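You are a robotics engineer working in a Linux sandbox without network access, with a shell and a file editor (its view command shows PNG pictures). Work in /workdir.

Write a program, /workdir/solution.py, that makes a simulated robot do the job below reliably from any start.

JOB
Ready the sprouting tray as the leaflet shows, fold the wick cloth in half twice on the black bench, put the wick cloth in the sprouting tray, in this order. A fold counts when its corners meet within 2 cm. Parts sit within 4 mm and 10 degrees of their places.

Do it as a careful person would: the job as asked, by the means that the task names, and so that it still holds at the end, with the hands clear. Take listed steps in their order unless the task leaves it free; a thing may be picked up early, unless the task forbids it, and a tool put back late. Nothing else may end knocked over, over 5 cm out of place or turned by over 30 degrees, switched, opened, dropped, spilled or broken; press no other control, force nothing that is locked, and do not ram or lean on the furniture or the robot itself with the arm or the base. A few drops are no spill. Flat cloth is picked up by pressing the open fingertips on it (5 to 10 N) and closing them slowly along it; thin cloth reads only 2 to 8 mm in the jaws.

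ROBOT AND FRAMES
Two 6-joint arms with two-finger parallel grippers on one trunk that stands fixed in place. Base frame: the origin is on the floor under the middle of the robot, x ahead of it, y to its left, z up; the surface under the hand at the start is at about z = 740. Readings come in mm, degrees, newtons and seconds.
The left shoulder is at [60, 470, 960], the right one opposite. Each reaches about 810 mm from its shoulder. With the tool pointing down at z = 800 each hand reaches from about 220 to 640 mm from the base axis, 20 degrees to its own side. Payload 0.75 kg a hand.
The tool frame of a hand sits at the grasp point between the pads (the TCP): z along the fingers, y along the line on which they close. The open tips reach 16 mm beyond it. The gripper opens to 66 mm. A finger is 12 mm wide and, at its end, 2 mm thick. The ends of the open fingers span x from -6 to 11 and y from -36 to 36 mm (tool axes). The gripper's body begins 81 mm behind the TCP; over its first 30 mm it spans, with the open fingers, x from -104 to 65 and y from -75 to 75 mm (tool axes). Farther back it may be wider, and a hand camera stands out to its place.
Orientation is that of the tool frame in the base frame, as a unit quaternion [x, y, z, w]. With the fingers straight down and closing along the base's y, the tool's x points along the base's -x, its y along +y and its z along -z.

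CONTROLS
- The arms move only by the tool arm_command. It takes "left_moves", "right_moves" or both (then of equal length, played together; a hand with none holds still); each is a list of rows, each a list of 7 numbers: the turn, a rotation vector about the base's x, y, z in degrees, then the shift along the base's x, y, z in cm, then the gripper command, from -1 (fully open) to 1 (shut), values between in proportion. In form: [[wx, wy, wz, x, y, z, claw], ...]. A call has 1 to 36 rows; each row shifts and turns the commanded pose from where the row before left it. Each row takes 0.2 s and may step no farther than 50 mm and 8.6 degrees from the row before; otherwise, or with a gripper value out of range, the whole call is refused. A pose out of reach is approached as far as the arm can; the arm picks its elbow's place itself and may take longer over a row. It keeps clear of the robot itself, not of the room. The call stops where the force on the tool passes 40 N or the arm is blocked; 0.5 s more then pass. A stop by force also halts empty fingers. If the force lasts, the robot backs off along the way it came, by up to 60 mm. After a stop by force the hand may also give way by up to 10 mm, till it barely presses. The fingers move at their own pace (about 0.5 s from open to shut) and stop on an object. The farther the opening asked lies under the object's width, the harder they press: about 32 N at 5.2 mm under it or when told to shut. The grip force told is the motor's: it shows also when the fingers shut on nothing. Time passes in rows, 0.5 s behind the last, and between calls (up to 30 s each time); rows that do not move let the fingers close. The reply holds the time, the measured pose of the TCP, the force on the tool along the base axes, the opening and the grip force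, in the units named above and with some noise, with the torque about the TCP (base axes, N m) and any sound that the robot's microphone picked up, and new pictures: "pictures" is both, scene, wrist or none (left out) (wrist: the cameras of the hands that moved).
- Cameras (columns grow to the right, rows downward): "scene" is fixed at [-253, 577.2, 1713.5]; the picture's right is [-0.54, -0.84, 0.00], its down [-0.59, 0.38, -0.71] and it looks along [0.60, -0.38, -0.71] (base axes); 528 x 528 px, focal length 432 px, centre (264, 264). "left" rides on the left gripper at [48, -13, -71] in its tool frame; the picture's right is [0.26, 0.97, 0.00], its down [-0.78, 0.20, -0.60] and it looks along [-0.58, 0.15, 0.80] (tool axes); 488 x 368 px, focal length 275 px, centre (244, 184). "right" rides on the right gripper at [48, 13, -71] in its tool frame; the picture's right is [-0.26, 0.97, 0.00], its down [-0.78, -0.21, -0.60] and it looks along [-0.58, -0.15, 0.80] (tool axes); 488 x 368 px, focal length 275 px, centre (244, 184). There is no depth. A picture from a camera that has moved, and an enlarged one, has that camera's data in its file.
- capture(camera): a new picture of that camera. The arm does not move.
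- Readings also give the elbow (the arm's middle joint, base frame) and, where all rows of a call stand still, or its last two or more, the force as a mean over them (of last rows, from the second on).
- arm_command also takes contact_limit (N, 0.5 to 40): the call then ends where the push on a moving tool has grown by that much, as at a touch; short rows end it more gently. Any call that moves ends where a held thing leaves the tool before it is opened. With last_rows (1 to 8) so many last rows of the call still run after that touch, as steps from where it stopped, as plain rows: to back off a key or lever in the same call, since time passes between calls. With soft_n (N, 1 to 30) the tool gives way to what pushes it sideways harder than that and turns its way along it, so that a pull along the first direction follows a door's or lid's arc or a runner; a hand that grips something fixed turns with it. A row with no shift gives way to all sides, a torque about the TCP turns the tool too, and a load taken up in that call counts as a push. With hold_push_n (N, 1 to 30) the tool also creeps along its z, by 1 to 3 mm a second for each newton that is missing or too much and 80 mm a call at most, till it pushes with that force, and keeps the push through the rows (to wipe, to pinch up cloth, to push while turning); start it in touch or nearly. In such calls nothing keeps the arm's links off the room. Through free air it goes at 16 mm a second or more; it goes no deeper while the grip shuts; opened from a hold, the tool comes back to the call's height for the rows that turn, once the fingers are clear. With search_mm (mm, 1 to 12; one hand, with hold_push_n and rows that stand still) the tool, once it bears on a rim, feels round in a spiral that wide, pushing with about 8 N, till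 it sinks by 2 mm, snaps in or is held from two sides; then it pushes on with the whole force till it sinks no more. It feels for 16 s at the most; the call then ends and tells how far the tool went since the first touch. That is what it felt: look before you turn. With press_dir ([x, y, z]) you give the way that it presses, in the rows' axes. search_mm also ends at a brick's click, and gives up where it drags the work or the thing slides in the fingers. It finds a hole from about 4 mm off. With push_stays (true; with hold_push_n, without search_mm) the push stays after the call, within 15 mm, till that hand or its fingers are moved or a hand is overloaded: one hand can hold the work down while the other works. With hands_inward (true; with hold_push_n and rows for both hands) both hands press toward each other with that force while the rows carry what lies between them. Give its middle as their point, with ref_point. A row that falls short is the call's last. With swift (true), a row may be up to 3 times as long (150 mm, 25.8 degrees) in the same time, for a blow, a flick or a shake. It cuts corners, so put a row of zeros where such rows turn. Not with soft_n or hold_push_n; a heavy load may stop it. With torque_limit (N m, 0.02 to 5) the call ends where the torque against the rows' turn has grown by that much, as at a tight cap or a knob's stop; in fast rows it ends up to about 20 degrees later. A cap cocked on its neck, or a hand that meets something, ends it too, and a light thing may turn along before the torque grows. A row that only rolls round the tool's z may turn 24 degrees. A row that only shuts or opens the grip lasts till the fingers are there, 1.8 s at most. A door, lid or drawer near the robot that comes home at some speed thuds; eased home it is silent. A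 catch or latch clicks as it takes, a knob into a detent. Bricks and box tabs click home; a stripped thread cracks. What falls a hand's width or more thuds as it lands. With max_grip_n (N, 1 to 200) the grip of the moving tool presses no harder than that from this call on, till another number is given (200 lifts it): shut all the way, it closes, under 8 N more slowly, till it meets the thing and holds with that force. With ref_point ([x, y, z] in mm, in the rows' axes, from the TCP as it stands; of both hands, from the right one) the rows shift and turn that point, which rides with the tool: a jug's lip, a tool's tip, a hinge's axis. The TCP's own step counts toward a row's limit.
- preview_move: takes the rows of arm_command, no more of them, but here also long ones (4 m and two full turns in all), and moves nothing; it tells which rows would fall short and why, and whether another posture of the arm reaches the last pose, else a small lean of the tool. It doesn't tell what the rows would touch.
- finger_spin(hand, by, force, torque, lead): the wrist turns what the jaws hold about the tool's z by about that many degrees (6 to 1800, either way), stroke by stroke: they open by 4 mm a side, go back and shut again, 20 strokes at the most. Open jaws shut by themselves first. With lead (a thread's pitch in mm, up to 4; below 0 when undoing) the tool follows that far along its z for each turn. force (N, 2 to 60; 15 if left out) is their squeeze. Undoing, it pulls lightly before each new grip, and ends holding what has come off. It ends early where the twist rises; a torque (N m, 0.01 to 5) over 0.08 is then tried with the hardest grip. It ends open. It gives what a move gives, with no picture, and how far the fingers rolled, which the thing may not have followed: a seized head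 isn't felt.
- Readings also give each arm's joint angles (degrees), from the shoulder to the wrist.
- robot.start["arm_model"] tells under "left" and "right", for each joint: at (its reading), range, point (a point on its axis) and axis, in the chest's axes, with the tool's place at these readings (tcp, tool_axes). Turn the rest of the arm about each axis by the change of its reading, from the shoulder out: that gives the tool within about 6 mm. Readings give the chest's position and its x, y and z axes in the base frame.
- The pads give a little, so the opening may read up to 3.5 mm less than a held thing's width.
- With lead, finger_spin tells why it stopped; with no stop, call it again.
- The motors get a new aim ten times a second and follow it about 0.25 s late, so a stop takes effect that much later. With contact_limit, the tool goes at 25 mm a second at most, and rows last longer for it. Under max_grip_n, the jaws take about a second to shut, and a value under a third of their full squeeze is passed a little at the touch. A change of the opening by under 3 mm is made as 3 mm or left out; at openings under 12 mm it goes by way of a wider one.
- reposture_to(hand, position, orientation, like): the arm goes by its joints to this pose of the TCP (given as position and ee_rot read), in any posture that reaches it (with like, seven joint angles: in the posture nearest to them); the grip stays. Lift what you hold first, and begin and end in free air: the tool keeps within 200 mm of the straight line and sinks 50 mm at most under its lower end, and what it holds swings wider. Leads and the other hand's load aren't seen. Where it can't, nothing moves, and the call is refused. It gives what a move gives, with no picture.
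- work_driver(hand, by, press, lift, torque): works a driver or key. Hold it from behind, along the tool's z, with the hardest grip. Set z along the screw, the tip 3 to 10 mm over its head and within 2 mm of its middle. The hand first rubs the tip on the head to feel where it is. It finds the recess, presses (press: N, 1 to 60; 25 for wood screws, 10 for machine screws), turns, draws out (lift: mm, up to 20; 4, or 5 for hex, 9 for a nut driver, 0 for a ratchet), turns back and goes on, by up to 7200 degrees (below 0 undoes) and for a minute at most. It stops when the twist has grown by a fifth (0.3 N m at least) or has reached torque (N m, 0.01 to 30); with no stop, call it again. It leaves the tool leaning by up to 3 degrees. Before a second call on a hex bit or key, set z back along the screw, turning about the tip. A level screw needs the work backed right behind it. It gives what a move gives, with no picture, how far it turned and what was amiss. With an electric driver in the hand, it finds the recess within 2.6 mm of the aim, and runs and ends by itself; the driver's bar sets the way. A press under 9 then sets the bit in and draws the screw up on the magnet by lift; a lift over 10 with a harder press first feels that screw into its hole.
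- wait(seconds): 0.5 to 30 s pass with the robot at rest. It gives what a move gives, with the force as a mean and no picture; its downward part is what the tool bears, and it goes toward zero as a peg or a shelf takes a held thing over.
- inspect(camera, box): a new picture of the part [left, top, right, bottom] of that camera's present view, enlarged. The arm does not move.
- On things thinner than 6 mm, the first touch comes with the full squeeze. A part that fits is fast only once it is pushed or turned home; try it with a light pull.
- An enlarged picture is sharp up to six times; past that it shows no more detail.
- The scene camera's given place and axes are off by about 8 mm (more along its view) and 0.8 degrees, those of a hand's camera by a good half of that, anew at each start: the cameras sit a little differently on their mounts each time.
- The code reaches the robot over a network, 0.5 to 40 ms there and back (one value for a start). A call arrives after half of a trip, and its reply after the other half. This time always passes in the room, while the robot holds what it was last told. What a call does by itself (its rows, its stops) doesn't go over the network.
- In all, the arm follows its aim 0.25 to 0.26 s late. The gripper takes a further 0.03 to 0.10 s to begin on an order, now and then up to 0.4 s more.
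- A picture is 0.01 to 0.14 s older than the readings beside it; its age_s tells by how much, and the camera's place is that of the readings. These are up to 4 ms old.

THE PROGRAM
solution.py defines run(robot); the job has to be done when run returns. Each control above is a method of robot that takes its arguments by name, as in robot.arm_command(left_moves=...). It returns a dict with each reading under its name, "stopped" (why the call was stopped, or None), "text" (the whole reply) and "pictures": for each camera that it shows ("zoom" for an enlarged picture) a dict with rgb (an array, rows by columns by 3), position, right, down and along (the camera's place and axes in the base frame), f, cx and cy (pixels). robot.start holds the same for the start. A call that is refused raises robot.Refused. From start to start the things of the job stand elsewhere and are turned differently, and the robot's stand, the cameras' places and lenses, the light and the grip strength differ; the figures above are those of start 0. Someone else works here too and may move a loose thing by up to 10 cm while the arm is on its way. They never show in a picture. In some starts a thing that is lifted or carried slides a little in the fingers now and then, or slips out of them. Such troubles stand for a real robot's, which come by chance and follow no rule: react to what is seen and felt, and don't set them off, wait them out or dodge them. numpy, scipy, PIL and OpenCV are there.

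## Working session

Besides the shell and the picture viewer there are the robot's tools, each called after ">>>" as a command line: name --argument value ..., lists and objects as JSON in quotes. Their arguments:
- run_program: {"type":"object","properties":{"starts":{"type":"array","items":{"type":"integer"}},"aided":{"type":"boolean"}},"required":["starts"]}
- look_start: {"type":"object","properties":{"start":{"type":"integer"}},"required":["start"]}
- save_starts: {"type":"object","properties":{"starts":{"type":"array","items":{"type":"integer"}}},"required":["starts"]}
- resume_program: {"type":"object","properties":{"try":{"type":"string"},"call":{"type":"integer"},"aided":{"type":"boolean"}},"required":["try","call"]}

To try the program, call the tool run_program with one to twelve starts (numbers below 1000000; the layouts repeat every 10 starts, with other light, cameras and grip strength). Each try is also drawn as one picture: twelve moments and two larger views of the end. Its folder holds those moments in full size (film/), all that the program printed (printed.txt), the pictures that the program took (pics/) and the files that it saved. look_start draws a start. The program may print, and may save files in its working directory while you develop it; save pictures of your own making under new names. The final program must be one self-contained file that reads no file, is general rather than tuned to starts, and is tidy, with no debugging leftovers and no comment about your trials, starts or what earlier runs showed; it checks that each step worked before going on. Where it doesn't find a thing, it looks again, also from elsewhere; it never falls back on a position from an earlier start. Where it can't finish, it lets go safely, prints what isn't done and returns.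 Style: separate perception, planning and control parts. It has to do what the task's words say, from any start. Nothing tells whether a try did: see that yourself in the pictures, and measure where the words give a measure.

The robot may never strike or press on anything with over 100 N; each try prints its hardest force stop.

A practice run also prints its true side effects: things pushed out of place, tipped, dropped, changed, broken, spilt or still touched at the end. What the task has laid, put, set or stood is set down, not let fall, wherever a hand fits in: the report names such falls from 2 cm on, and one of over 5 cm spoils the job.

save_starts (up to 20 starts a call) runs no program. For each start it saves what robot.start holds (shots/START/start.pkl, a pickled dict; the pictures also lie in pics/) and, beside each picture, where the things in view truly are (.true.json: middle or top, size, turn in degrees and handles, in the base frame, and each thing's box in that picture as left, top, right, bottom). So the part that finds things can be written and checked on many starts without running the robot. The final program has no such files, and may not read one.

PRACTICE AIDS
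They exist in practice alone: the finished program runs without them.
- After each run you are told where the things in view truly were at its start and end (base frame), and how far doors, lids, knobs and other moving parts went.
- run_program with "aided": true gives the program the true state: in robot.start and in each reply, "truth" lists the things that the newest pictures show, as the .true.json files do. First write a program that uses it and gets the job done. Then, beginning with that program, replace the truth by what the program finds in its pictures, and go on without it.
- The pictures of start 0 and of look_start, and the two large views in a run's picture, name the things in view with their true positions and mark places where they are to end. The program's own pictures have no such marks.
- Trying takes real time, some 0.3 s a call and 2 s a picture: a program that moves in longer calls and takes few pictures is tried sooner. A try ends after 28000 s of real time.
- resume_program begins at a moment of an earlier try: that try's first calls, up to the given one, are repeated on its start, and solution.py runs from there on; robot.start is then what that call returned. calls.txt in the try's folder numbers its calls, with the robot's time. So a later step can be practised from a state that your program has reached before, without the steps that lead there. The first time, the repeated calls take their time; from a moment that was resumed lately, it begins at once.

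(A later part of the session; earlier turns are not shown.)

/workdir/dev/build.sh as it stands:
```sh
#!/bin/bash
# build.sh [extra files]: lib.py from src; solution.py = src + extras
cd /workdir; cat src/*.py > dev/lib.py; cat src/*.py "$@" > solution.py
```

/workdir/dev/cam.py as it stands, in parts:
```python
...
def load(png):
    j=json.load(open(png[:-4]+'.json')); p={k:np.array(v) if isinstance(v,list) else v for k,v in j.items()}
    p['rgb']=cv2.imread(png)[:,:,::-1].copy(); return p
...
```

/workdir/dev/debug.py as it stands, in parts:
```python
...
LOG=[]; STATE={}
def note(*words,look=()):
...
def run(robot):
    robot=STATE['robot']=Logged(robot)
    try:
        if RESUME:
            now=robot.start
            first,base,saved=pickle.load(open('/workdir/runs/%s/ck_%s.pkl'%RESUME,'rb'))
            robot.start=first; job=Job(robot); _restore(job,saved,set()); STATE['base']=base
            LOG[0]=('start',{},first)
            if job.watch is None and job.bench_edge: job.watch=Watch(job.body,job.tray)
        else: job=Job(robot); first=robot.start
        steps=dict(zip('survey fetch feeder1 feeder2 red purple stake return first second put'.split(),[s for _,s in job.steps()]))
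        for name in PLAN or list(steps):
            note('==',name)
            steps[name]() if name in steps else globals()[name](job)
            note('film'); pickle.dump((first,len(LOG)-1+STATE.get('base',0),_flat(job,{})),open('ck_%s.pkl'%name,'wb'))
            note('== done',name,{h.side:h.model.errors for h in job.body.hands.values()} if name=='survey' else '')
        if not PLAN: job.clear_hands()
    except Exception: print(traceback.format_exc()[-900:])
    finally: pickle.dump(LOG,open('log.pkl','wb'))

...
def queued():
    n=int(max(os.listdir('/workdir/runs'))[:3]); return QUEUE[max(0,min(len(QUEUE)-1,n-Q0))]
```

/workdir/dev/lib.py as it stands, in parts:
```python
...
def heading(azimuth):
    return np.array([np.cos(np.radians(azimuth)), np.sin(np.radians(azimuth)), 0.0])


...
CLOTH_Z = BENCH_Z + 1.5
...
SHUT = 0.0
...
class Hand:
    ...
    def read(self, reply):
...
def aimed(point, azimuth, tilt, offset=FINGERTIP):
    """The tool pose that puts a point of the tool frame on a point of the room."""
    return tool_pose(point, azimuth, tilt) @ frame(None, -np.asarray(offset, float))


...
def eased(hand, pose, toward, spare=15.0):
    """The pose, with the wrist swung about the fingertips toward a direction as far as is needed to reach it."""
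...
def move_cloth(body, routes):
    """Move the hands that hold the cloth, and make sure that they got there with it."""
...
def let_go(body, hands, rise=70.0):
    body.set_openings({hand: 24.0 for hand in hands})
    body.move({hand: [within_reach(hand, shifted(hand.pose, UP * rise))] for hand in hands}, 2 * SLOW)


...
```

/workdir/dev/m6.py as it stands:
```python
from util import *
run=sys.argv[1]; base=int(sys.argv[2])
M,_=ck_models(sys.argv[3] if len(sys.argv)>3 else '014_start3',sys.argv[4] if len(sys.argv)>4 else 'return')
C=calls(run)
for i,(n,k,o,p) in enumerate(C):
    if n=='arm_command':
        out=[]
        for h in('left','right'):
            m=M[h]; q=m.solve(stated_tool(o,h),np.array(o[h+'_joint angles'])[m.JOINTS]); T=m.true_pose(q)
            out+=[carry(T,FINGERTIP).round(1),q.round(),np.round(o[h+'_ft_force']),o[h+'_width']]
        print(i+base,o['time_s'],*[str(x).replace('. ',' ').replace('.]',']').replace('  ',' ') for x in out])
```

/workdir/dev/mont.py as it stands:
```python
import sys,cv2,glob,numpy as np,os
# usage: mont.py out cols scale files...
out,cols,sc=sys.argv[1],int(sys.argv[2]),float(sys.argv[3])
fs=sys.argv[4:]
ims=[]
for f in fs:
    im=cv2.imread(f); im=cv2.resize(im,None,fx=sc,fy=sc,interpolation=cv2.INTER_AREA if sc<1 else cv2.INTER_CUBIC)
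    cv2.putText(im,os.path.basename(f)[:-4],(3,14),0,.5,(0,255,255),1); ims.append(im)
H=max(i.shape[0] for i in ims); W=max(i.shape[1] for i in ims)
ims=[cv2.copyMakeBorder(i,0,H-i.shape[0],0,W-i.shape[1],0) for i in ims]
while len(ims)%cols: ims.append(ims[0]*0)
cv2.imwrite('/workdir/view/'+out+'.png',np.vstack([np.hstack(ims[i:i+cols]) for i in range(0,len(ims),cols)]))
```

```bash
cd /workdir && ls runs/060_start3/pics | grep zoom.png; ls runs/062_start17/pics | grep zoom.png | tr '\n' ' '; python3 dev/mont.py a 3 1.15 runs/063_start17/pics/047_zoom.png runs/063_start17/pics/050_zoom.png runs/063_start17/pics/057_zoom.png $(ls runs/060_start3/pics/*zoom.png | head -3); cd dev; python3 m6.py 063_start17 0 063_start17 survey | sed -n '14,30p'
```

```text
220_zoom.png
222_zoom.png
228_zoom.png
246_zoom.png
250_zoom.png
023_zoom.png 048_zoom.png 052_zoom.png 057_zoom.png 062_zoom.png 077_zoom.png 078_zoom.png 083_zoom.png 089_zoom.png 094_zoom.png 106_zoom.png 107_zoom.png 112_zoom.png 117_zoom.png 122_zoom.png 133_zoom.png 134_zoom.png 139_zoom.png 146_zoom.png 150_zoom.png 159_zoom.png 160_zoom.png 165_zoom.png 169_zoom.png 174_zoom.png 182_zoom.png 183_zoom.png 201_zoom.png 221_zoom.png 223_zoom.png 230_zoom.png 265_zoom.png 310_zoom.png 314_zoom.png 32 38.9 [481.8 84.5 751.8] [ 43 59 49  0 72 -48] [-3 2 -3] 46.0 [ 486.2 -195.9 753.4] [ 33 45 78 -2 57 -57] [-1 -1 1] 46.0
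33 39.6 [482  84.5 752 ] [ 43 59 49  0 72 -48] [-2 1 -3] 46.0 [ 483.4 -195.5 753.1] [ 33 45 78 -1 58 -57] [-2 -2 2] 46.0
34 40.8 [479.8 86.7 742 ] [ 43 59 51  0 71 -48] [1 1 4] 46.0 [ 483.6 -196.6 741.7] [ 33 47 77 -2 57 -58] [-7 -5 3] 46.0
35 41.8 [479.9 86.9 740.6] [ 43 59 51  0 70 -48] [-4 5 14] 46.0 [ 484.2 -196.3 741.4] [ 33 47 77 -2 57 -58] [-6 -4 14] 46.0
36 49.3 [478.9 85.9 740.7] [ 43 60 51  0 71 -48] [-4 4 14] 5.1 [ 486 -194.1 741.3] [ 33 47 76 -2 57 -58] [-3 -3 12] 4.0
37 57.4 [536  -5.2 894.7] [ 39  54  39  22  64 -140] [-14 10 -0] 1.8 [269.4 -36.4 902.6] [64 30 73 -3 80 56] [ -3 -10 -1] 1.8
38 59.5 [544.2 -80 891.5] [ 41  61  33  39  49 -158] [ 3 -2 2] 1.8 [264.1 -72.5 898.5] [63 24 85 -3 74 63] [ 4 10 -0] 1.8
40 64.0 [528.1 116.7 746.1] [ 36  64  40  4  78 -147] [ 5 -3 2] 1.8 [253.2 117.8 746.2] [70 64 41 2 66 69] [1 1 3] 1.8
42 65.6 [528.8 116.3 746.6] [ 36  64  40  4  77 -147] [ 7 -6 -0] 23.5 [253.3 117.2 743.5] [70 64 42 2 66 69] [2 4 2] 23.8
43 67.8 [527.2 112.2 810.4] [ 36  66  25  5  94 -146] [ 0 -0 -5] 23.8 [257.5 113.1 804 ] [70 63 31 0 80 69] [ 0 2 -4] 23.8
44 69.7 [541.7 52.8 889.6] [ 36  51  42  15  71 -148] [12 -8 -1] 65.6 [259.7 60.4 895.8] [69 50 39 -1 91 69] [ 4 12 -1] 65.6
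48 77.0 [256.1 163.4 804.7] [ 40 13 138 83 31 -38] [ 1 -1 3] 51.7 [257.1 -46.9 798.1] [ 55 24 121 90 23 -30] [0 2 3] 51.7
56 80.6 [249.4 118.9 744.5] [ 47 29 134 120 32 -70] [-2 4 4] 51.7 [239.2 -18.2 740.6] [ 58 37 116 108 26 -46] [-2 -4 5] 51.7
57 83.0 [250.7 88.5 741.9] [ 50 31 129 118 30 -65] [-10  9 13] 51.5 [237.9 13.1 738.3] [ 60 40 109 97 25 -35] [-12 -12 10] 51.7
60 85.0 [258.9 86.6 742.4] [ 50 32 128 119 30 -66] [-3 1 3] 1.5 [251.3 13.4 739.4] [ 59 40 107 96 25 -34] [-5 -6 4] 1.3
63 93.1 [426.8 76.5 856.1] [ 31 31 102 77 45 77] [-7 3 1] 1.5 [424.2 17.8 854.4] [41 39 86 72 40 92] [-7 -6 2] 1.3
64 96.0 [476.1 75.8 837.9] [ 32 38 82 45 49 140] [-5 4 2] 1.5 [473.2 18.3 835.5] [ 41 49 61 36 51 158] [-10 -8  1] 1.3
```

View /workdir/view/a.png

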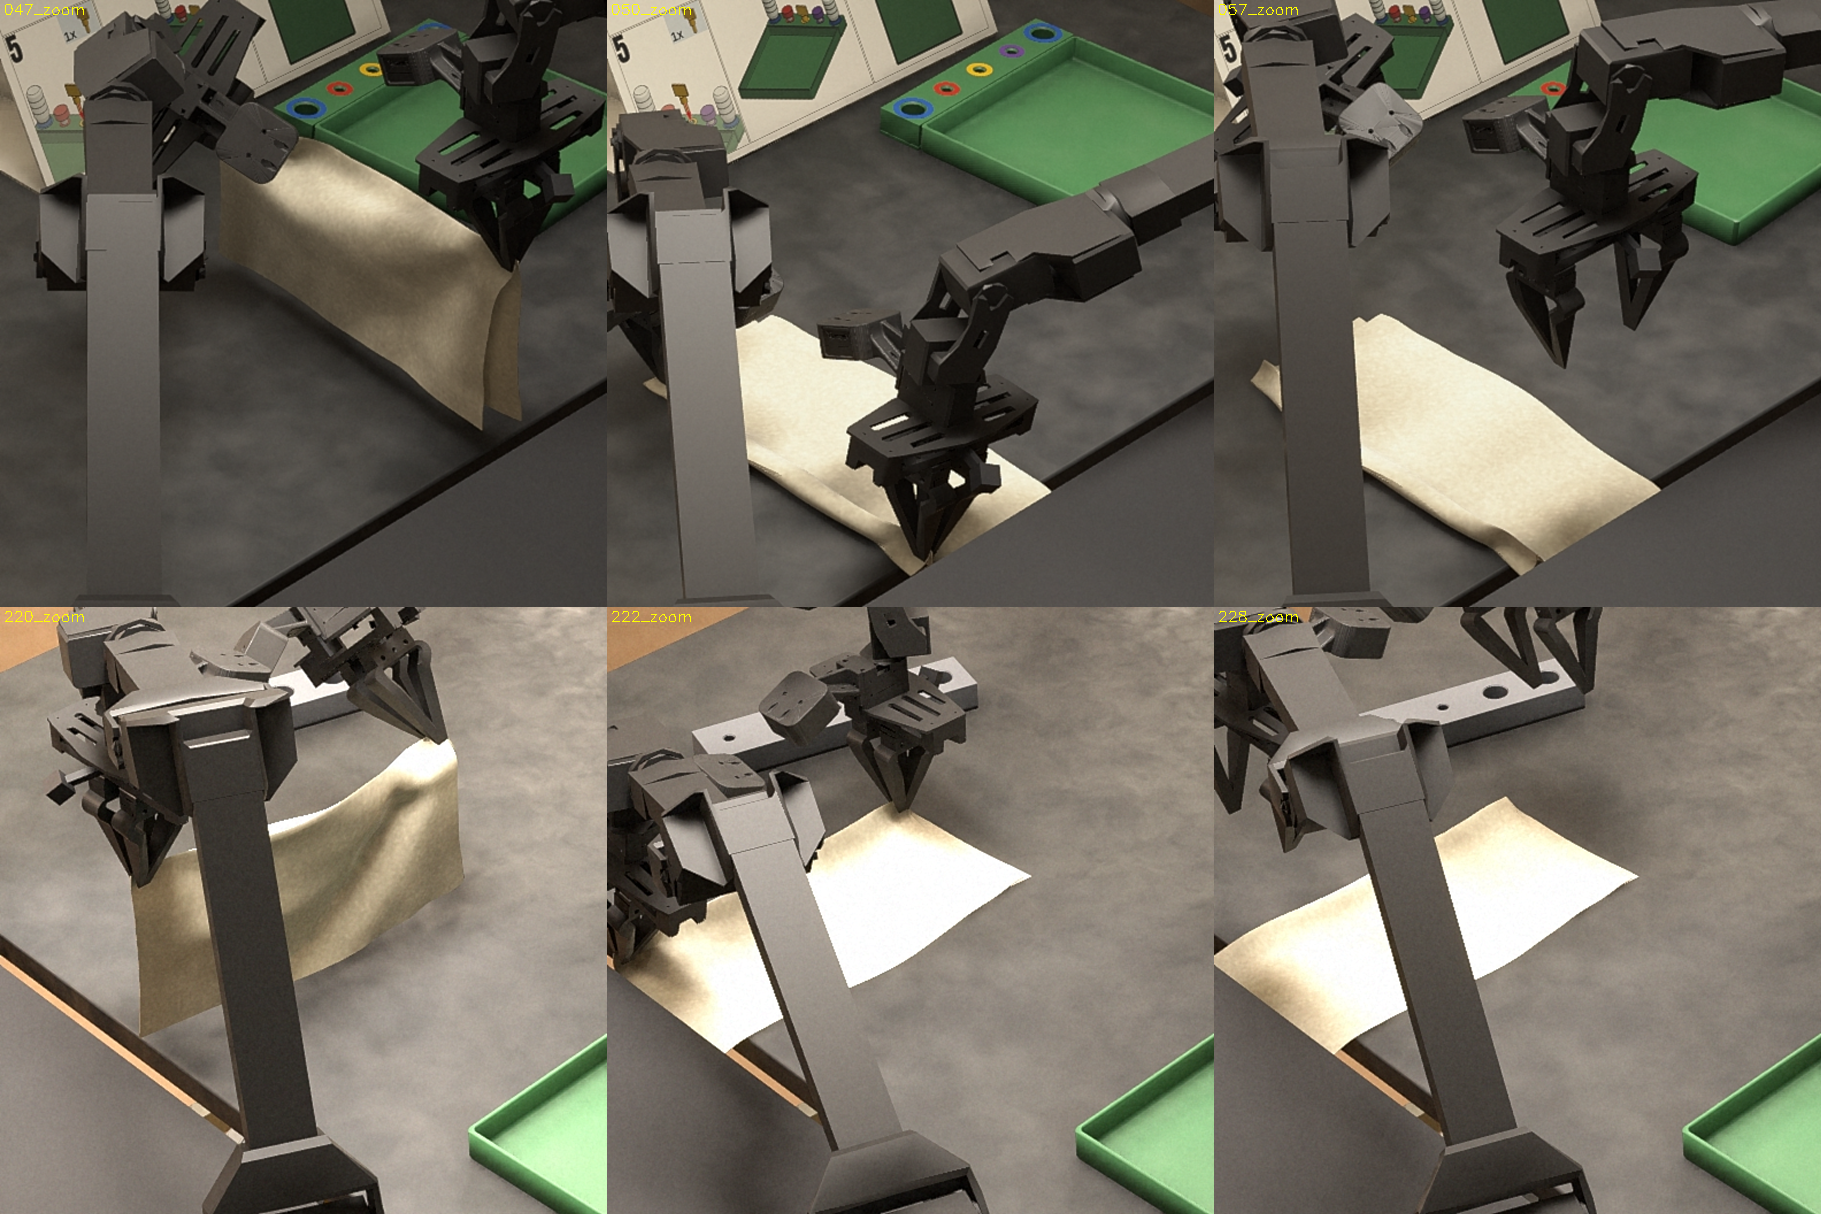

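```bash
cd /workdir && python3 - <<'E'
p='dev/debug.py'; s=open(p).read()
if 'ADHOC' not in s:
    s=s.replace("""            LOG[0]=('start',{},first)
""","""            LOG[0]=('start',{},first)
            if globals().get('ADHOC'):
                for h in job.body.hands.values(): h.strain=np.zeros(6); h.slack=np.zeros(6); h.sag=np.zeros(6); h.read(now); h.aperture=SHUT if h.opening<8 else h.opening
""")
open(p,'w').write(s)
E
cat > dev/cfg.py <<'E'
RESUME=('063_start17','survey'); ADHOC=True; PLAN=['lay']; FILM=True
Q0=64; QUEUE=[0,4,-5]
def lay(job):
    body=job.body; left,right=hands=list(body.hands.values())
    half=140.0+queued(); x,y=271-26+15+140.0,-50.0
    note('variant',queued())
    def holding(hand, place, turn):
        point = [*place[:2], CLOTH_Z + place[2]] + hand.sign * half * heading(90.0 + turn)
        toward = [-0.25, 1, 0] if hand is left else [0, -1, 0]
        return eased(hand, aimed(point, turn - 90.0 * hand.sign, 0.0), toward, 20.0)
    paths=[((-5,125),(45,75),(90,32)),((155,28),(170,8))]
    if queued(): paths.insert(0,((-25,155),))
    for path in paths:
        move_cloth(body,{hand:[holding(hand,(x-g/20,y+g,h),-90) for g,h in path] for hand in hands})
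        note('tips',left.tip,right.tip,left.force,right.force); note('film')
    let_go(body,hands)
E
dev/build.sh dev/debug.py dev/cfg.py
```

```text
(no output)
```

>>> resume_program --try "063_start17" --call 38 --aided true

```text
start 17: the program ran to its end; ended at 69 s after 7 calls; force stops 0; side effects: none; picture: runs/064_start17/film.png
truly, at the start (base frame, mm): sprouting tray middle [566.0, -389.0, 753.0], turned -85.0 degrees; drip feeder middle [697.0, 267.0, 789.0], turned -87.0 degrees; dial thermometer middle [506.0, 256.0, 769.0], turned -87.0 degrees; name stake middle [602.0, 262.0, 774.0], turned -87.0 degrees; moisture meter middle [554.0, 259.0, 769.0], turned -87.0 degrees; drip feeder middle [650.0, 264.0, 789.0], turned -87.0 degrees; wick cloth middle [486.0, -56.0, 740.0], its own corners [[325.0, 97.0, 741.0], [333.0, -206.0, 741.0], [637.0, -203.0, 741.0], [629.0, 99.0, 741.0]], 100% lying open; black bench top [615.0, -95.0, 740.0], turned -90.0 degrees; sprouting tray top [544.0, -391.0, 744.0], turned -85.0 degrees
truly, at the end (base frame, mm): sprouting tray middle [566.0, -389.0, 753.0], turned -85.0 degrees; drip feeder middle [697.0, 267.0, 789.0], turned -87.0 degrees; dial thermometer middle [506.0, 256.0, 769.0], turned -87.0 degrees; name stake middle [602.0, 262.0, 774.0], turned -87.0 degrees; moisture meter middle [554.0, 259.0, 769.0], turned -87.0 degrees; drip feeder middle [650.0, 264.0, 789.0], turned -87.0 degrees; wick cloth middle [394.0, 57.0, 744.0], its own corners [[556.0, 8.0, 741.0], [252.0, -2.0, 739.0], [249.0, -28.0, 738.0], [547.0, -11.0, 741.0]], 52% lying open; black bench top [615.0, -95.0, 740.0], turned -90.0 degrees; socket block middle [602.0, 262.0, 753.0],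 turned -87.0 degrees
```

>>> resume_program --try "063_start17" --call 38 --aided true

```text
start 17: the program ran to its end; ended at 70 s after 9 calls; force stops 0; side effects: none; picture: runs/065_start17/film.png
truly, at the start (base frame, mm): sprouting tray middle [566.0, -389.0, 753.0], turned -85.0 degrees; drip feeder middle [697.0, 267.0, 789.0], turned -87.0 degrees; dial thermometer middle [506.0, 256.0, 769.0], turned -87.0 degrees; name stake middle [602.0, 262.0, 774.0], turned -87.0 degrees; moisture meter middle [554.0, 259.0, 769.0], turned -87.0 degrees; drip feeder middle [650.0, 264.0, 789.0], turned -87.0 degrees; wick cloth middle [486.0, -56.0, 740.0], its own corners [[325.0, 97.0, 741.0], [333.0, -206.0, 741.0], [637.0, -203.0, 741.0], [629.0, 99.0, 741.0]], 100% lying open; black bench top [615.0, -95.0, 740.0], turned -90.0 degrees; sprouting tray top [544.0, -391.0, 744.0], turned -85.0 degrees
truly, at the end (base frame, mm): sprouting tray middle [566.0, -389.0, 753.0], turned -85.0 degrees; drip feeder middle [697.0, 267.0, 789.0], turned -87.0 degrees; dial thermometer middle [506.0, 256.0, 769.0], turned -87.0 degrees; name stake middle [602.0, 262.0, 774.0], turned -87.0 degrees; moisture meter middle [554.0, 259.0, 769.0], turned -87.0 degrees; drip feeder middle [650.0, 264.0, 789.0], turned -87.0 degrees; wick cloth middle [393.0, 61.0, 742.0], its own corners [[554.0, 8.0, 741.0], [251.0, -5.0, 737.0], [248.0, -28.0, 737.0], [548.0, -7.0, 741.0]], 55% lying open; black bench top [615.0, -95.0, 740.0], turned -90.0 degrees; sprouting tray top [544.0, -391.0, 744.0], turned -85.0 degrees; socket block middle [602.0, 262.0, 753.0], turned -87.0 degrees
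```

>>> resume_program --try "063_start17" --call 38 --aided true

```text
start 17: the program ran to its end; ended at 70 s after 9 calls; force stops 0; side effects: none; picture: runs/066_start17/film.png
truly, at the start (base frame, mm): sprouting tray middle [566.0, -389.0, 753.0], turned -85.0 degrees; drip feeder middle [697.0, 267.0, 789.0], turned -87.0 degrees; dial thermometer middle [506.0, 256.0, 769.0], turned -87.0 degrees; name stake middle [602.0, 262.0, 774.0], turned -87.0 degrees; moisture meter middle [554.0, 259.0, 769.0], turned -87.0 degrees; drip feeder middle [650.0, 264.0, 789.0], turned -87.0 degrees; wick cloth middle [486.0, -56.0, 740.0], its own corners [[325.0, 97.0, 741.0], [333.0, -206.0, 741.0], [637.0, -203.0, 741.0], [629.0, 99.0, 741.0]], 100% lying open; black bench top [615.0, -95.0, 740.0], turned -90.0 degrees; sprouting tray top [544.0, -391.0, 744.0], turned -85.0 degrees
truly, at the end (base frame, mm): sprouting tray middle [566.0, -389.0, 753.0], turned -85.0 degrees; drip feeder middle [697.0, 267.0, 789.0], turned -87.0 degrees; dial thermometer middle [506.0, 256.0, 769.0], turned -87.0 degrees; name stake middle [602.0, 262.0, 774.0], turned -87.0 degrees; moisture meter middle [554.0, 259.0, 769.0], turned -87.0 degrees; drip feeder middle [650.0, 264.0, 789.0], turned -87.0 degrees; wick cloth middle [393.0, 58.0, 744.0], its own corners [[556.0, 9.0, 741.0], [253.0, -7.0, 739.0], [249.0, -28.0, 738.0], [548.0, -3.0, 741.0]], 51% lying open; sprouting tray top [544.0, -391.0, 744.0], turned -85.0 degrees; socket block middle [602.0, 262.0, 753.0], turned -87.0 degrees
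```

```bash
cd /workdir; for r in $(ls runs | tail -3); do echo "-- $r"; cut -c1-200 runs/$r/notes.txt; cat runs/$r/printed.txt; done; python3 dev/mont.py a 4 0.85 $(for r in $(ls runs | tail -3); do ls runs/$r/pics/*zoom.png | tail -4; done)
```

```text
-- 064_start17
[20 0s] == lay
[20 0s] variant 0
[21 63s] moved [-8.1 -0.4 -7.7  0.6  1.1 -0.9] [-1.3 -7.1  0.1 -0.  -0.1  0.5]
[21 63s] tips [527.   39.7 765.6] [254.2  32.9 773.6] [ 1.5 -1.   1.9] [ -3.7 -11.1   2. ]
[22 63s]    TRUE [[546,-77,741],[246,-46,735],[240,-71,732],[540,-90,741]] top 788 open 0.46 spread 306
[23 65s] moved [-9.8 -0.8 -5.8  0.5  1.7 -1.1] [ 1.2 -7.5 -3.  -0.3  0.  -0.4]
[23 65s] tips [521.3 119.2 743.6] [252.7 112.4 746.5] [-10.4   6.9   2.3] [-1.5 -2.9  3.2]
[24 65s]    TRUE [[556,8,741],[253,1,739],[249,-25,738],[549,-5,741]] top 772 open 0.52 spread 309
[27 69s]    TRUE [[556,8,741],[252,-2,739],[249,-28,738],[547,-11,741]] top 774 open 0.52 spread 309
[27 69s] == done lay 
-- 065_start17
[20 0s] == lay
[20 0s] variant 4
[21 60s] moved [ -2.7  -0.6 -12.3   0.7   1.   -0.1] [ 0.1 -2.   5.   0.2 -0.2  0.2]
[21 60s] tips [542.3 -75.5 884. ] [257.4 -77.  901.4] [ 14.6 -12.   -2.1] [ 4.6  8.4 -0.7]
[22 60s]    TRUE [[554,-74,752],[252,-61,771],[245,-94,765],[546,-97,758]] top 915 open 0.13 spread 310
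[23 64s] moved [-7.  -2.3 -2.3  0.2  0.9 -0.9] [-0.3 -7.  -0.4 -0.1 -0.   0.1]
[23 64s] tips [532.2  37.7 771.2] [251.2  32.9 773.1] [ 0.9 -1.4  2.2] [ -2.8 -10.1   1.9]
[24 64s]    TRUE [[546,-73,741],[246,-54,735],[240,-73,733],[541,-85,741]] top 787 open 0.47 spread 306
[25 66s] moved [-9.7 -2.  -3.9 -0.1  1.1 -0.8] [ -0.8 -10.6  -5.7  -0.4   0.1  -0.2]
[25 66s] tips [525.5 117.9 745.5] [246.7 109.3 743.8] [ 3.4 -2.4  1.6] [-2.6 -8.6  1.9]
[26 66s]    TRUE [[553,5,741],[250,-1,737],[247,-24,737],[547,-7,741]] top 759 open 0.53 spread 307
[29 70s]    TRUE [[554,8,741],[251,-5,737],[248,-28,737],[548,-7,741]] top 765 open 0.55 spread 308
[29 70s] == done lay 
-- 066_start17
[20 0s] == lay
[20 0s] variant -5
[21 60s] moved [ -3.7  -1.7 -11.9   0.9   0.8  -0.6] [-0.2 -2.3  4.3  0.3 -0.4  0.2]
[21 60s] tips [532.3 -76.6 884.4] [266.1 -77.2 900.8] [ 14.6 -11.6  -1.7] [ 3.9  9.  -0.8]
[22 60s]    TRUE [[552,-91,752],[253,-51,773],[245,-101,768],[542,-112,760]] top 915 open 0.17 spread 307
[23 64s] moved [-6.6 -1.8 -2.2  0.1  1.  -1.2] [-0.3 -6.8 -0.3 -0.  -0.2  0.1]
[23 64s] tips [523.5  38.1 771.2] [260.2  33.2 773.2] [ 1.4 -1.8  2.2] [ -4.4 -11.3   2.4]
[24 64s]    TRUE [[551,-76,741],[251,-49,739],[243,-59,738],[543,-85,745]] top 787 open 0.42 spread 308
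[25 66s] moved [-10.1   0.2  -3.6   0.3   1.6  -0.9] [ 0.6 -8.  -2.8 -0.  -0.3 -0.1]
[25 66s] tips [515.9 120.2 745.8] [257.2 111.9 746.7] [-7.4  5.   3.1] [0.5 1.7 2.9]
[26 66s]    TRUE [[556,9,741],[252,1,739],[247,-19,739],[546,-1,741]] top 779 open 0.50 spread 310
[29 70s]    TRUE [[556,9,741],[253,-7,739],[249,-28,738],[548,-3,741]] top 778 open 0.51 spread 309
[29 70s] == done lay 
```

View /workdir/view/a.png

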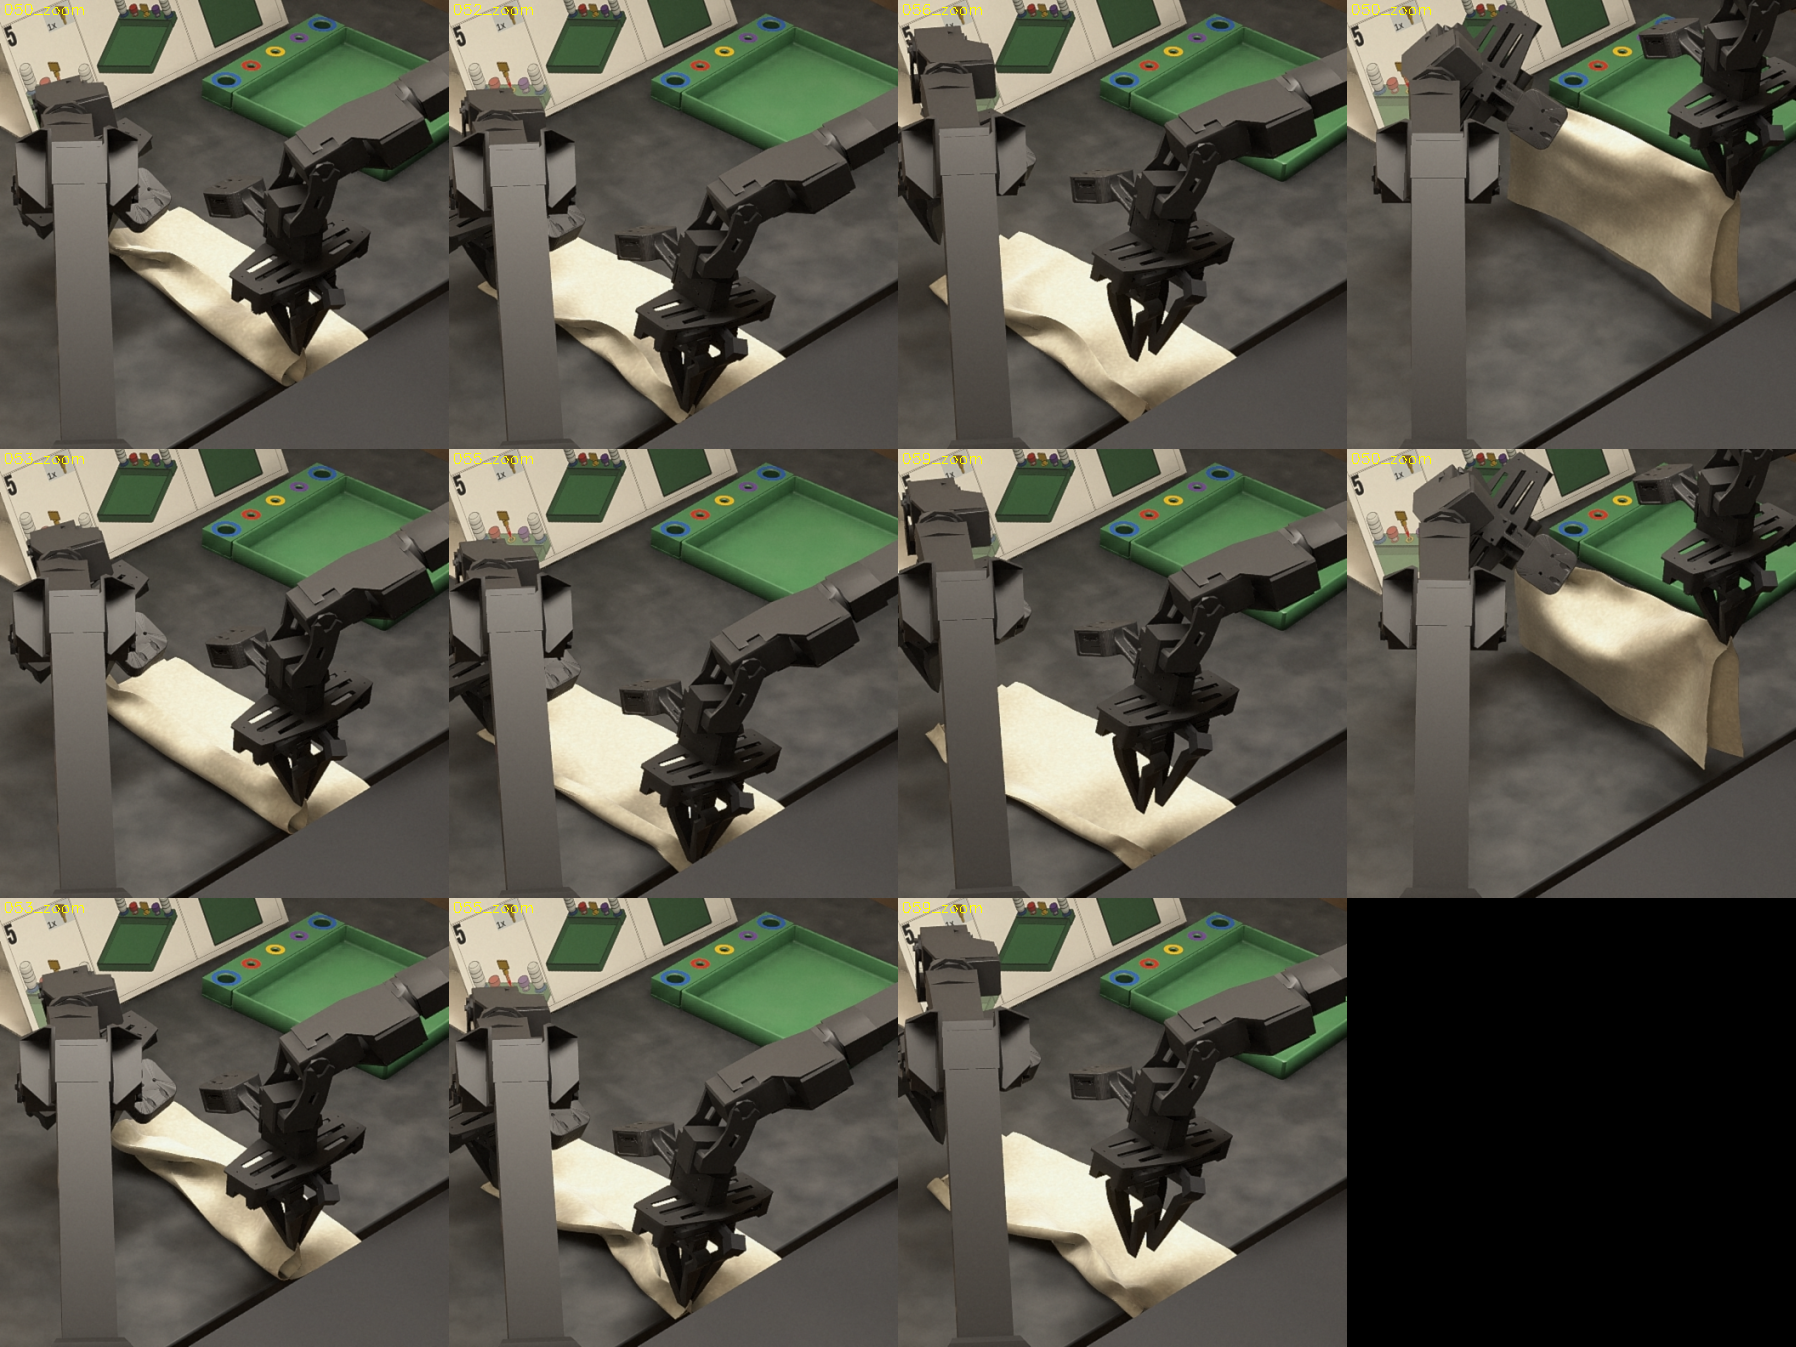

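```bash
cd /workdir && for r in runs/0[1-6]*; do if [ -f $r/notes.txt ]; then l=$(grep -A6 -E "top 9[0-9][0-9]" $r/notes.txt | grep TRUE | head -4 | cut -c1-130); if [ -n "$l" ]; then echo "-- $r"; echo "$l"; fi; fi; done; ls runs | tr '\n' ' '
```

```text
-- runs/050_start3
[183 268s]    TRUE [[224,39,760],[527,41,751],[534,51,759],[232,41,762]] top 909 open 0.12 spread 310
[185 272s]    TRUE [[231,7,714],[524,7,741],[531,8,742],[235,15,722]] top 764 open 0.51 spread 300
[189 277s]    TRUE [[239,8,708],[525,7,741],[531,8,742],[237,15,721]] top 755 open 0.52 spread 294
-- runs/051_start3
[183 269s]    TRUE [[238,47,760],[541,44,751],[549,46,759],[248,52,766]] top 910 open 0.12 spread 311
[185 273s]    TRUE [[237,11,734],[540,8,741],[546,7,742],[245,14,736]] top 764 open 0.51 spread 309
[189 278s]    TRUE [[238,15,735],[540,7,741],[547,7,741],[246,18,738]] top 755 open 0.52 spread 309
-- runs/054_start3
[182 268s]    TRUE [[240,51,760],[543,50,753],[549,57,762],[248,60,761]] top 908 open 0.09 spread 309
[184 272s]    TRUE [[240,13,737],[543,7,741],[548,5,741],[247,17,739]] top 757 open 0.51 spread 308
[188 277s]    TRUE [[238,17,736],[540,19,741],[544,18,741],[244,20,738]] top 755 open 0.53 spread 306
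-- runs/056_start3
[234 349s]    TRUE [[492,2,787],[460,-22,778],[454,-15,800],[483,0,785]] top 930 open 0.09 spread 42
[235 349s]    TRUE [[493,3,788],[461,-21,779],[454,-14,802],[484,0,786]] top 931 open 0.09 spread 43
[237 354s]    TRUE [[533,-317,789],[499,-342,780],[492,-334,803],[524,-319,787]] top 932 open 0.09 spread 44
[238 354s]    TRUE [[535,-317,789],[499,-341,780],[492,-334,803],[525,-318,788]] top 932 open 0.09 spread 46
-- runs/058_start3
[184 269s]    TRUE [[241,-165,758],[543,-172,758],[547,-157,757],[246,-163,761]] top 906 open 0.08 spread 306
[186 270s]    TRUE [[242,-161,759],[544,-169,760],[549,-151,759],[247,-155,763]] top 908 open 0.09 spread 307
[190 276s]    TRUE [[240,-150,715],[527,-162,741],[532,-143,741],[240,-161,730]] top 763 open 0.37 spread 293
-- runs/059_start3
[182 267s]    TRUE [[239,-161,758],[542,-150,755],[550,-144,759],[248,-153,757]] top 906 open 0.10 spread 311
[184 271s]    TRUE [[244,-113,739],[547,-114,741],[554,-98,741],[251,-103,739]] top 765 open 0.46 spread 310
[188 277s]    TRUE [[245,-113,740],[547,-117,741],[554,-101,741],[252,-102,740]] top 770 open 0.51 spread 309
-- runs/060_start3
[185 270s]    TRUE [[560,-58,753],[257,-46,761],[250,-46,760],[550,-68,761]] top 910 open 0.11 spread 310
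[187 274s]    TRUE [[550,-22,741],[248,-21,736],[242,-26,737],[544,-19,742]] top 758 open 0.52 spread 308
[191 279s]    TRUE [[550,-22,741],[248,-22,735],[243,-27,735],[544,-21,742]] top 755 open 0.54 spread 307
-- runs/062_start17
[190 286s]    TRUE [[559,-60,756],[259,-33,766],[252,-62,763],[552,-67,764]] top 914 open 0.14 spread 307
[192 289s]    TRUE [[547,-11,741],[245,3,734],[243,-19,735],[544,-15,741]] top 766 open 0.51 spread 304
[196 295s]    TRUE [[547,-10,741],[246,2,732],[243,-21,734],[544,-14,741]] top 766 open 0.53 spread 304
-- runs/063_start17
[39 60s]    TRUE [[563,-85,758],[261,-60,767],[253,-94,763],[554,-100,767]] top 913 open 0.15 spread 310
[41 64s]    TRUE [[553,5,741],[250,7,737],[244,-13,737],[545,-10,741]] top 762 open 0.53 spread 310
[45 70s]    TRUE [[553,3,741],[250,4,736],[245,-16,736],[545,-12,741]] top 767 open 0.54 spread 309
-- runs/065_start17
[22 60s]    TRUE [[554,-74,752],[252,-61,771],[245,-94,765],[546,-97,758]] top 915 open 0.13 spread 310
[24 64s]    TRUE [[546,-73,741],[246,-54,735],[240,-73,733],[541,-85,741]] top 787 open 0.47 spread 306
[26 66s]    TRUE [[553,5,741],[250,-1,737],[247,-24,737],[547,-7,741]] top 759 open 0.53 spread 307
-- runs/066_start17
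[22 60s]    TRUE [[552,-91,752],[253,-51,773],[245,-101,768],[542,-112,760]] top 915 open 0.17 spread 307
[24 64s]    TRUE [[551,-76,741],[251,-49,739],[243,-59,738],[543,-85,745]] top 787 open 0.42 spread 308
[26 66s]    TRUE [[556,9,741],[252,1,739],[247,-19,739],[546,-1,741]] top 779 open 0.50 spread 310
002_start1 002_start5 003_start1 004_start0 005_start0 006_start0 007_start0 007_start13 008_start0 009_start0 009_start21 010_start0 011_start2 012_start2 013_start3 014_start3 015_start3 016_start3 017_start3 018_start3 019_start3 020_start3 021_start3 022_start3 023_start3 024_start3 025_start3 026_start3 027_start3 028_start3 029_start3 030_start3 031_start3 032_start3 033_start3 034_start3 035_start3 036_start3 037_start3 038_start3 039_start3 040_start3 041_start3 042_start3 043_start3 044_start3 045_start3 046_start3 047_start3 048_start3 049_start3 050_start3 051_start3 052_start3 053_start3 054_start3 055_start3 056_start3 057_start3 058_start3 059_start3 060_start3 061_start3 062_start17 063_start17 064_start17 065_start17 066_start17 
```

```bash
cd /workdir && grep -n "def fold_first" -A48 dev/old_80_cloth_v2.py; cat runs/063_start17/pics/047_zoom.true.json 2>/dev/null | head -c 1500; ls shots/17 shots/17/pics; python3 -c "
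import json;d=json.load(open('shots/17/pics/000_scene.true.json'))
for t in (d if isinstance(d,list) else d.get('things',d)): print(t)" | cut -c1-400
```

```text
111:def fold_first(body, cloth, corner):
112-    """Lift the cloth by the middles of two edges, so that its halves hang together, and lay it down doubled.
113-
114-    It is laid away from the robot, with the crease on the left and two of its corners at the given place.
115-    Returns the halved cloth.
116-    """
117-    left, right = hands = list(body.hands.values())
118-    for _ in range(4):
119-        cloth, pictures = find_open_cloth(body, cloth)
120-        if pinch_up(body, {hand: side_grip(hand, cloth, picture) for hand, picture in pictures.items()}):
121-            break
122-        let_go(body, hands)
123-    else:
124-        raise Trouble("the wick cloth could not be pinched up")
125-    start, half = (left.tip + right.tip) / 2, np.linalg.norm(left.tip - right.tip) / 2
126-    yaw = azimuth_of(left.tip - right.tip) - 90.0
127-    x, y = corner[0] + 15.0 + half, corner[1] - 30.0
128-
129-    def holding(hand, place, turn):
130-        point = [*place[:2], CLOTH_Z + place[2]] + hand.sign * half * heading(90.0 + turn)
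131-        toward = [-0.25, 1, 0] if hand is left else [0, -1, 0]
132-        return eased(hand, aimed(point, turn - 90.0 * hand.sign, 0.0), toward, 20.0)
133-
134-    lifting = [((*start[:2], 60), yaw), ((x + 45, y + 10, 160), -10), ((x, y + 40, 160), -50), ((x, y + 40, 160), -90),
135-               ((x, y, 155), -90)]
136-    laying = [((x - gone / 20, y + gone, height), -90) for gone, height in ((25, 127), (80, 75), (140, 18), (168, 8))]
137-    for path in (lifting, laying):
138-        move_cloth(body, {hand: [holding(hand, *stage) for stage in path] for hand in hands})
139-        note("film")
140-    let_go(body, hands)
141-    halved = Cloth(level_frame([x - 4.0, y + 105.0, CLOTH_Z], 0.0), HALVED)
142-    for hand in hands:
143-        hand.aperture = FULL_OPENING
144-    body.move({hand: [holding(hand, (x, y + 105, 150), -90)] for hand in hands})
145-    found, share = sight_cloth([hand.look() for hand in hands], halved, 50.0, 15.0)
146-    note("halved", found.middle, yaw_of(found.pose), share)
147-    if share > 0.75:
148-        return found
149-    left.move(*over(left, rest_pose(left)))
150-    return find_folded_cloth(right, halved)
151-
152-
153-def slide_cloth(hand, corner, goal):
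154-    """Press the open fingertips on the folded cloth, and slide its near right corner from one frame to another."""
155-    touch = level_frame([0, 0, 0], -45.0) @ aimed([56.0, 52.0, 3.0], 0.0, 0.0)
156-    start, end = (eased(hand, pose @ touch, (pose @ touch)[:3, 0], 25.0) for pose in (corner, goal))
157-    hand.aperture = PINCH_OPENING
158-    hand.move(*over(hand, shifted(start, UP * 35), 820.0))
159-    hand.move(start, speed=SLOW)
shots/17:
pics
start.pkl

shots/17/pics:
000_left.json
000_left.png
000_left.true.json
000_right.json
000_right.png
000_right.true.json
000_scene.json
000_scene.png
000_scene.true.json
{'name': 'sprouting tray', 'centre': [566.0, -389.0, 753.0], 'size': [220.0, 263.0, 26.0], 'yaw': -85.0, 'tilt': 0, 'foot_top_z': [740.0, 766.0], 'box': [306, 207, 412, 268]}
{'name': 'drip feeder', 'centre': [697.0, 267.0, 789.0], 'size': [32.0, 32.0, 86.0], 'yaw': -87.0, 'tilt': 0, 'foot_top_z': [746.0, 832.0], 'box': [161, 270, 173, 295]}
{'name': 'dial thermometer', 'centre': [506.0, 256.0, 769.0], 'size': [30.0, 30.0, 46.0], 'yaw': -87.0, 'tilt': 0, 'foot_top_z': [746.0, 792.0], 'box': [208, 311, 219, 324]}
{'name': 'name stake', 'centre': [602.0, 262.0, 774.0], 'size': [30.0, 14.0, 56.0], 'yaw': -87.0, 'tilt': 0, 'foot_top_z': [746.0, 802.0], 'box': [185, 294, 194, 308]}
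{'name': 'moisture meter', 'centre': [554.0, 259.0, 769.0], 'size': [30.0, 30.0, 46.0], 'yaw': -87.0, 'tilt': 0, 'foot_top_z': [746.0, 792.0], 'box': [196, 304, 207, 316]}
{'name': 'drip feeder', 'centre': [650.0, 264.0, 789.0], 'size': [32.0, 32.0, 86.0], 'yaw': -87.0, 'tilt': 0, 'foot_top_z': [746.0, 832.0], 'box': [172, 277, 185, 302]}
{'name': 'wick cloth', 'centre': [486.0, -56.0, 740.0], 'corners': [[325.0, 97.0, 741.0], [333.0, -206.0, 741.0], [637.0, -203.0, 741.0], [629.0, 99.0, 741.0]], 'top_z': 742.0, 'own_corners': [[325.0, 97.0, 741.0], [333.0, -206.0, 741.0], [637.0, -203.0, 741.0], [629.0, 99.0, 741.0]], 'lies_open': 1.0, 'box': [230, 250, 376, 337]}
{'name': 'black bench', 'top': [615.0, -95.0, 740.0], 'size': [1090.0, 680.0], 'yaw': -90.0}
{'name': 'sprouting tray', 'top': [544.0, -391.0, 744.0], 'size': [210.0, 210.0], 'yaw': -85.0}
```

```bash
cd /workdir && python3 dev/mont.py a 4 0.85 $(for r in 050 051 054 058 059 060; do ls runs/${r}_start3/pics/*zoom.png | head -1; done) runs/062_start17/pics/221_zoom.png runs/063_start17/pics/047_zoom.png; cd dev; for r in 054 059 060; do echo $r; python3 m6.py ${r}_start3 169 | awk '$0 ~ /46.0|\] [1-5]\.[0-9] /' | sed -n '5,12p' | cut -c1-170; done; python3 m6.py 062_start17 0 062_start17 survey | awk '$1>=185 && $1<=191' | cut -c1-170
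```

```text
054
178 250.3 [480.4 86.5 741 ] [ 43 60 50  1 70 -47] [-6 6 12] 45.6 [ 482.7 -196.6 741.3] [ 33 46 78 -1 57 -61] [ 2 1 12] 46.0
179 258.1 [481  86.5 741 ] [ 43 60 50  0 70 -47] [-4 4 12] 1.6 [ 483.1 -196.8 741.3] [ 33 46 78 -1 57 -61] [-3 -1 11] 2.0
180 266.3 [267.1 13.5 899 ] [65 34 67 0 81 57] [-4 8 -0] 1.6 [539.3 -17.2 893.8] [ 38  55  33  16  72 -141] [-13 -10 -1] 2.0
181 268.2 [263.3 50.4 895.3] [64 27 80 0 75 64] [ 6 -11 -1] 1.6 [542.2 53 889 ] [ 40  61  29  29  59 -153] [-4 -2 2] 2.0
183 272.4 [ 260.2 -114.6 743 ] [70 64 41 5 66 67] [ 1 -4 2] 1.6 [ 537.7 -121.5 742.1] [ 35  65  39  3  76 -150] [-8 -4 2] 1.6
201 292.4 [249.9 -2.1 740.1] [ 61 37 113 123 19 -57] [-2 2 3] 1.6 [245.5 -96.3 742.5] [ 51 31 131 121 31 -71] [-2 -2 3] 2.0
204 299.3 [390.3 -10.9 856.8] [42 36 98 96 40 49] [-6 4 2] 1.6 [400.3 -91.5 858.2] [ 29 29 111 91 51 38] [-6 -1 2] 1.6
206 304.8 [503.7 -14.2 814.1] [ 38 56 52 38 54 167] [-10  7  2] 1.6 [523.6 -91.1 815.2] [ 28 47 70 43 55 147] [-9 -3 2] 1.6
059
178 249.3 [477.9 86.2 740.9] [ 43 60 50  1 71 -47] [-8 8 14] 45.6 [ 484.7 -196.6 741.3] [ 33 47 77 -1 57 -62] [-2 -3 10] 46.0
179 257.2 [478.8 84.7 741 ] [ 43 59 51  1 70 -47] [ 5 -4 12] 4.4 [ 485.7 -196.1 741.1] [ 33 47 77 -1 57 -62] [-0 -0 12] 2.0
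180 265.4 [ 265.1 -103.7 897.8] [69 50 39 5 80 66] [-5 14 -1] 1.6 [ 542.7 -104.6 897.5] [ 36  49  41  2  81 -147] [-12 -9 -1] 1.6
181 267.0 [ 263.7 -154.1 891.1] [69 52 39 9 66 66] [-1 4 0] 1.6 [ 541.8 -149.2 891.8] [ 33  49  41  2  88 -151] [13 9 -0] 1.6
183 271.2 [264.5 16.7 751.4] [66 45 78 -1 59 66] [ 5 -11 -4] 2.0 [542.3 14.9 748.3] [ 45  62  53  2  34 -141] [-2 -1 7] 1.6
060
178 249.0 [478.3 85.4 751.2] [ 43 59 50  1 71 -47] [-10  8  3] 45.6 [ 483.8 -196.9 753.2] [ 33 45 77 -1 59 -61] [-7 -6 3] 46.0
179 249.7 [478.4 85.4 751.2] [ 43 59 50  1 71 -47] [-10  8  1] 45.6 [ 485.8 -195.5 752.9] [ 33 45 77 -1 58 -62] [-7 -5 2] 46.0
180 250.9 [476.8 86.5 743.5] [ 43 59 51  1 70 -47] [ 2 -1 3] 45.6 [ 486.2 -197  742.1] [ 33 46 77 -2 57 -61] [-7 -4 3] 46.0
182 259.6 [475.3 87 741.1] [ 43 59 52  1 70 -47] [-3 3 11] 4.4 [ 486.2 -197.9 741.3] [ 33 47 77 -1 57 -62] [-0 1 10] 5.2
183 267.6 [538.8  6.4 895.6] [ 38  53  39  22  65 -139] [-12  9 -0] 1.6 [267.3 -30.6 902.6] [65 31 72 -2 80 53] [-4 -9 -1] 2.0
184 269.6 [545.6 -54.2 888.3] [ 39  60  33  35  55 -154] [-14 10  1] 1.2 [261.7 -51 897.2] [64 27 80 -2 77 61] [ 5 10 -1] 2.0
186 273.5 [532.6 116.9 745.8] [ 35  64  41  5  75 -147] [-2 1 1] 1.6 [252.1 111.4 743.3] [70 63 43 2 66 66] [-0 2 5] 1.6
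204 294.0 [258.5 102.9 742.2] [ 50 30 132 127 30 -73] [-3 2 3] 2.0 [253.8  4.4 739.3] [ 59 39 111 109 24 -50] [-2 -0 2] 1.6
185 267.6 [476.6 84.9 743.2] [ 43 59 51  0 71 -48] [-7 6 2] 45.8 [ 480.6 -194.8 743.9] [ 34 46 78 -2 57 -57] [-8 -4 3] 45.8
186 268.6 [476.9 84.8 741.2] [ 43 59 51  0 71 -48] [ 6 -5 11] 45.8 [ 480.6 -195.1 741.6] [ 33 46 78 -2 57 -57] [-5 -2 8] 46.0
187 275.6 [477.1 84.7 741.3] [ 43 59 51 -0 70 -47] [-2 2 10] 4.6 [ 481.1 -195.3 741.5] [ 33 46 78 -2 57 -57] [-1 0 9] 2.0
188 283.7 [536.9  1.2 896 ] [ 39  54  36  21  67 -141] [-13 10 -1] 1.5 [268.9 -26 901.8] [65 32 71 -3 80 59] [-5 -9 -1] 1.8
189 285.5 [541.9 -51.4 890.8] [ 40  59  33  32  57 -152] [-11  9  0] 1.5 [263.5 -47.8 896.9] [65 28 78 -3 77 65] [ 5 10 -0] 1.8
191 289.4 [529.8 118.7 750.9] [ 36  63  43  4  75 -147] [ 9 -7 -2] 1.8 [254.7 112.6 743.3] [70 64 41 1 67 70] [-1 -3 3] 1.8
```

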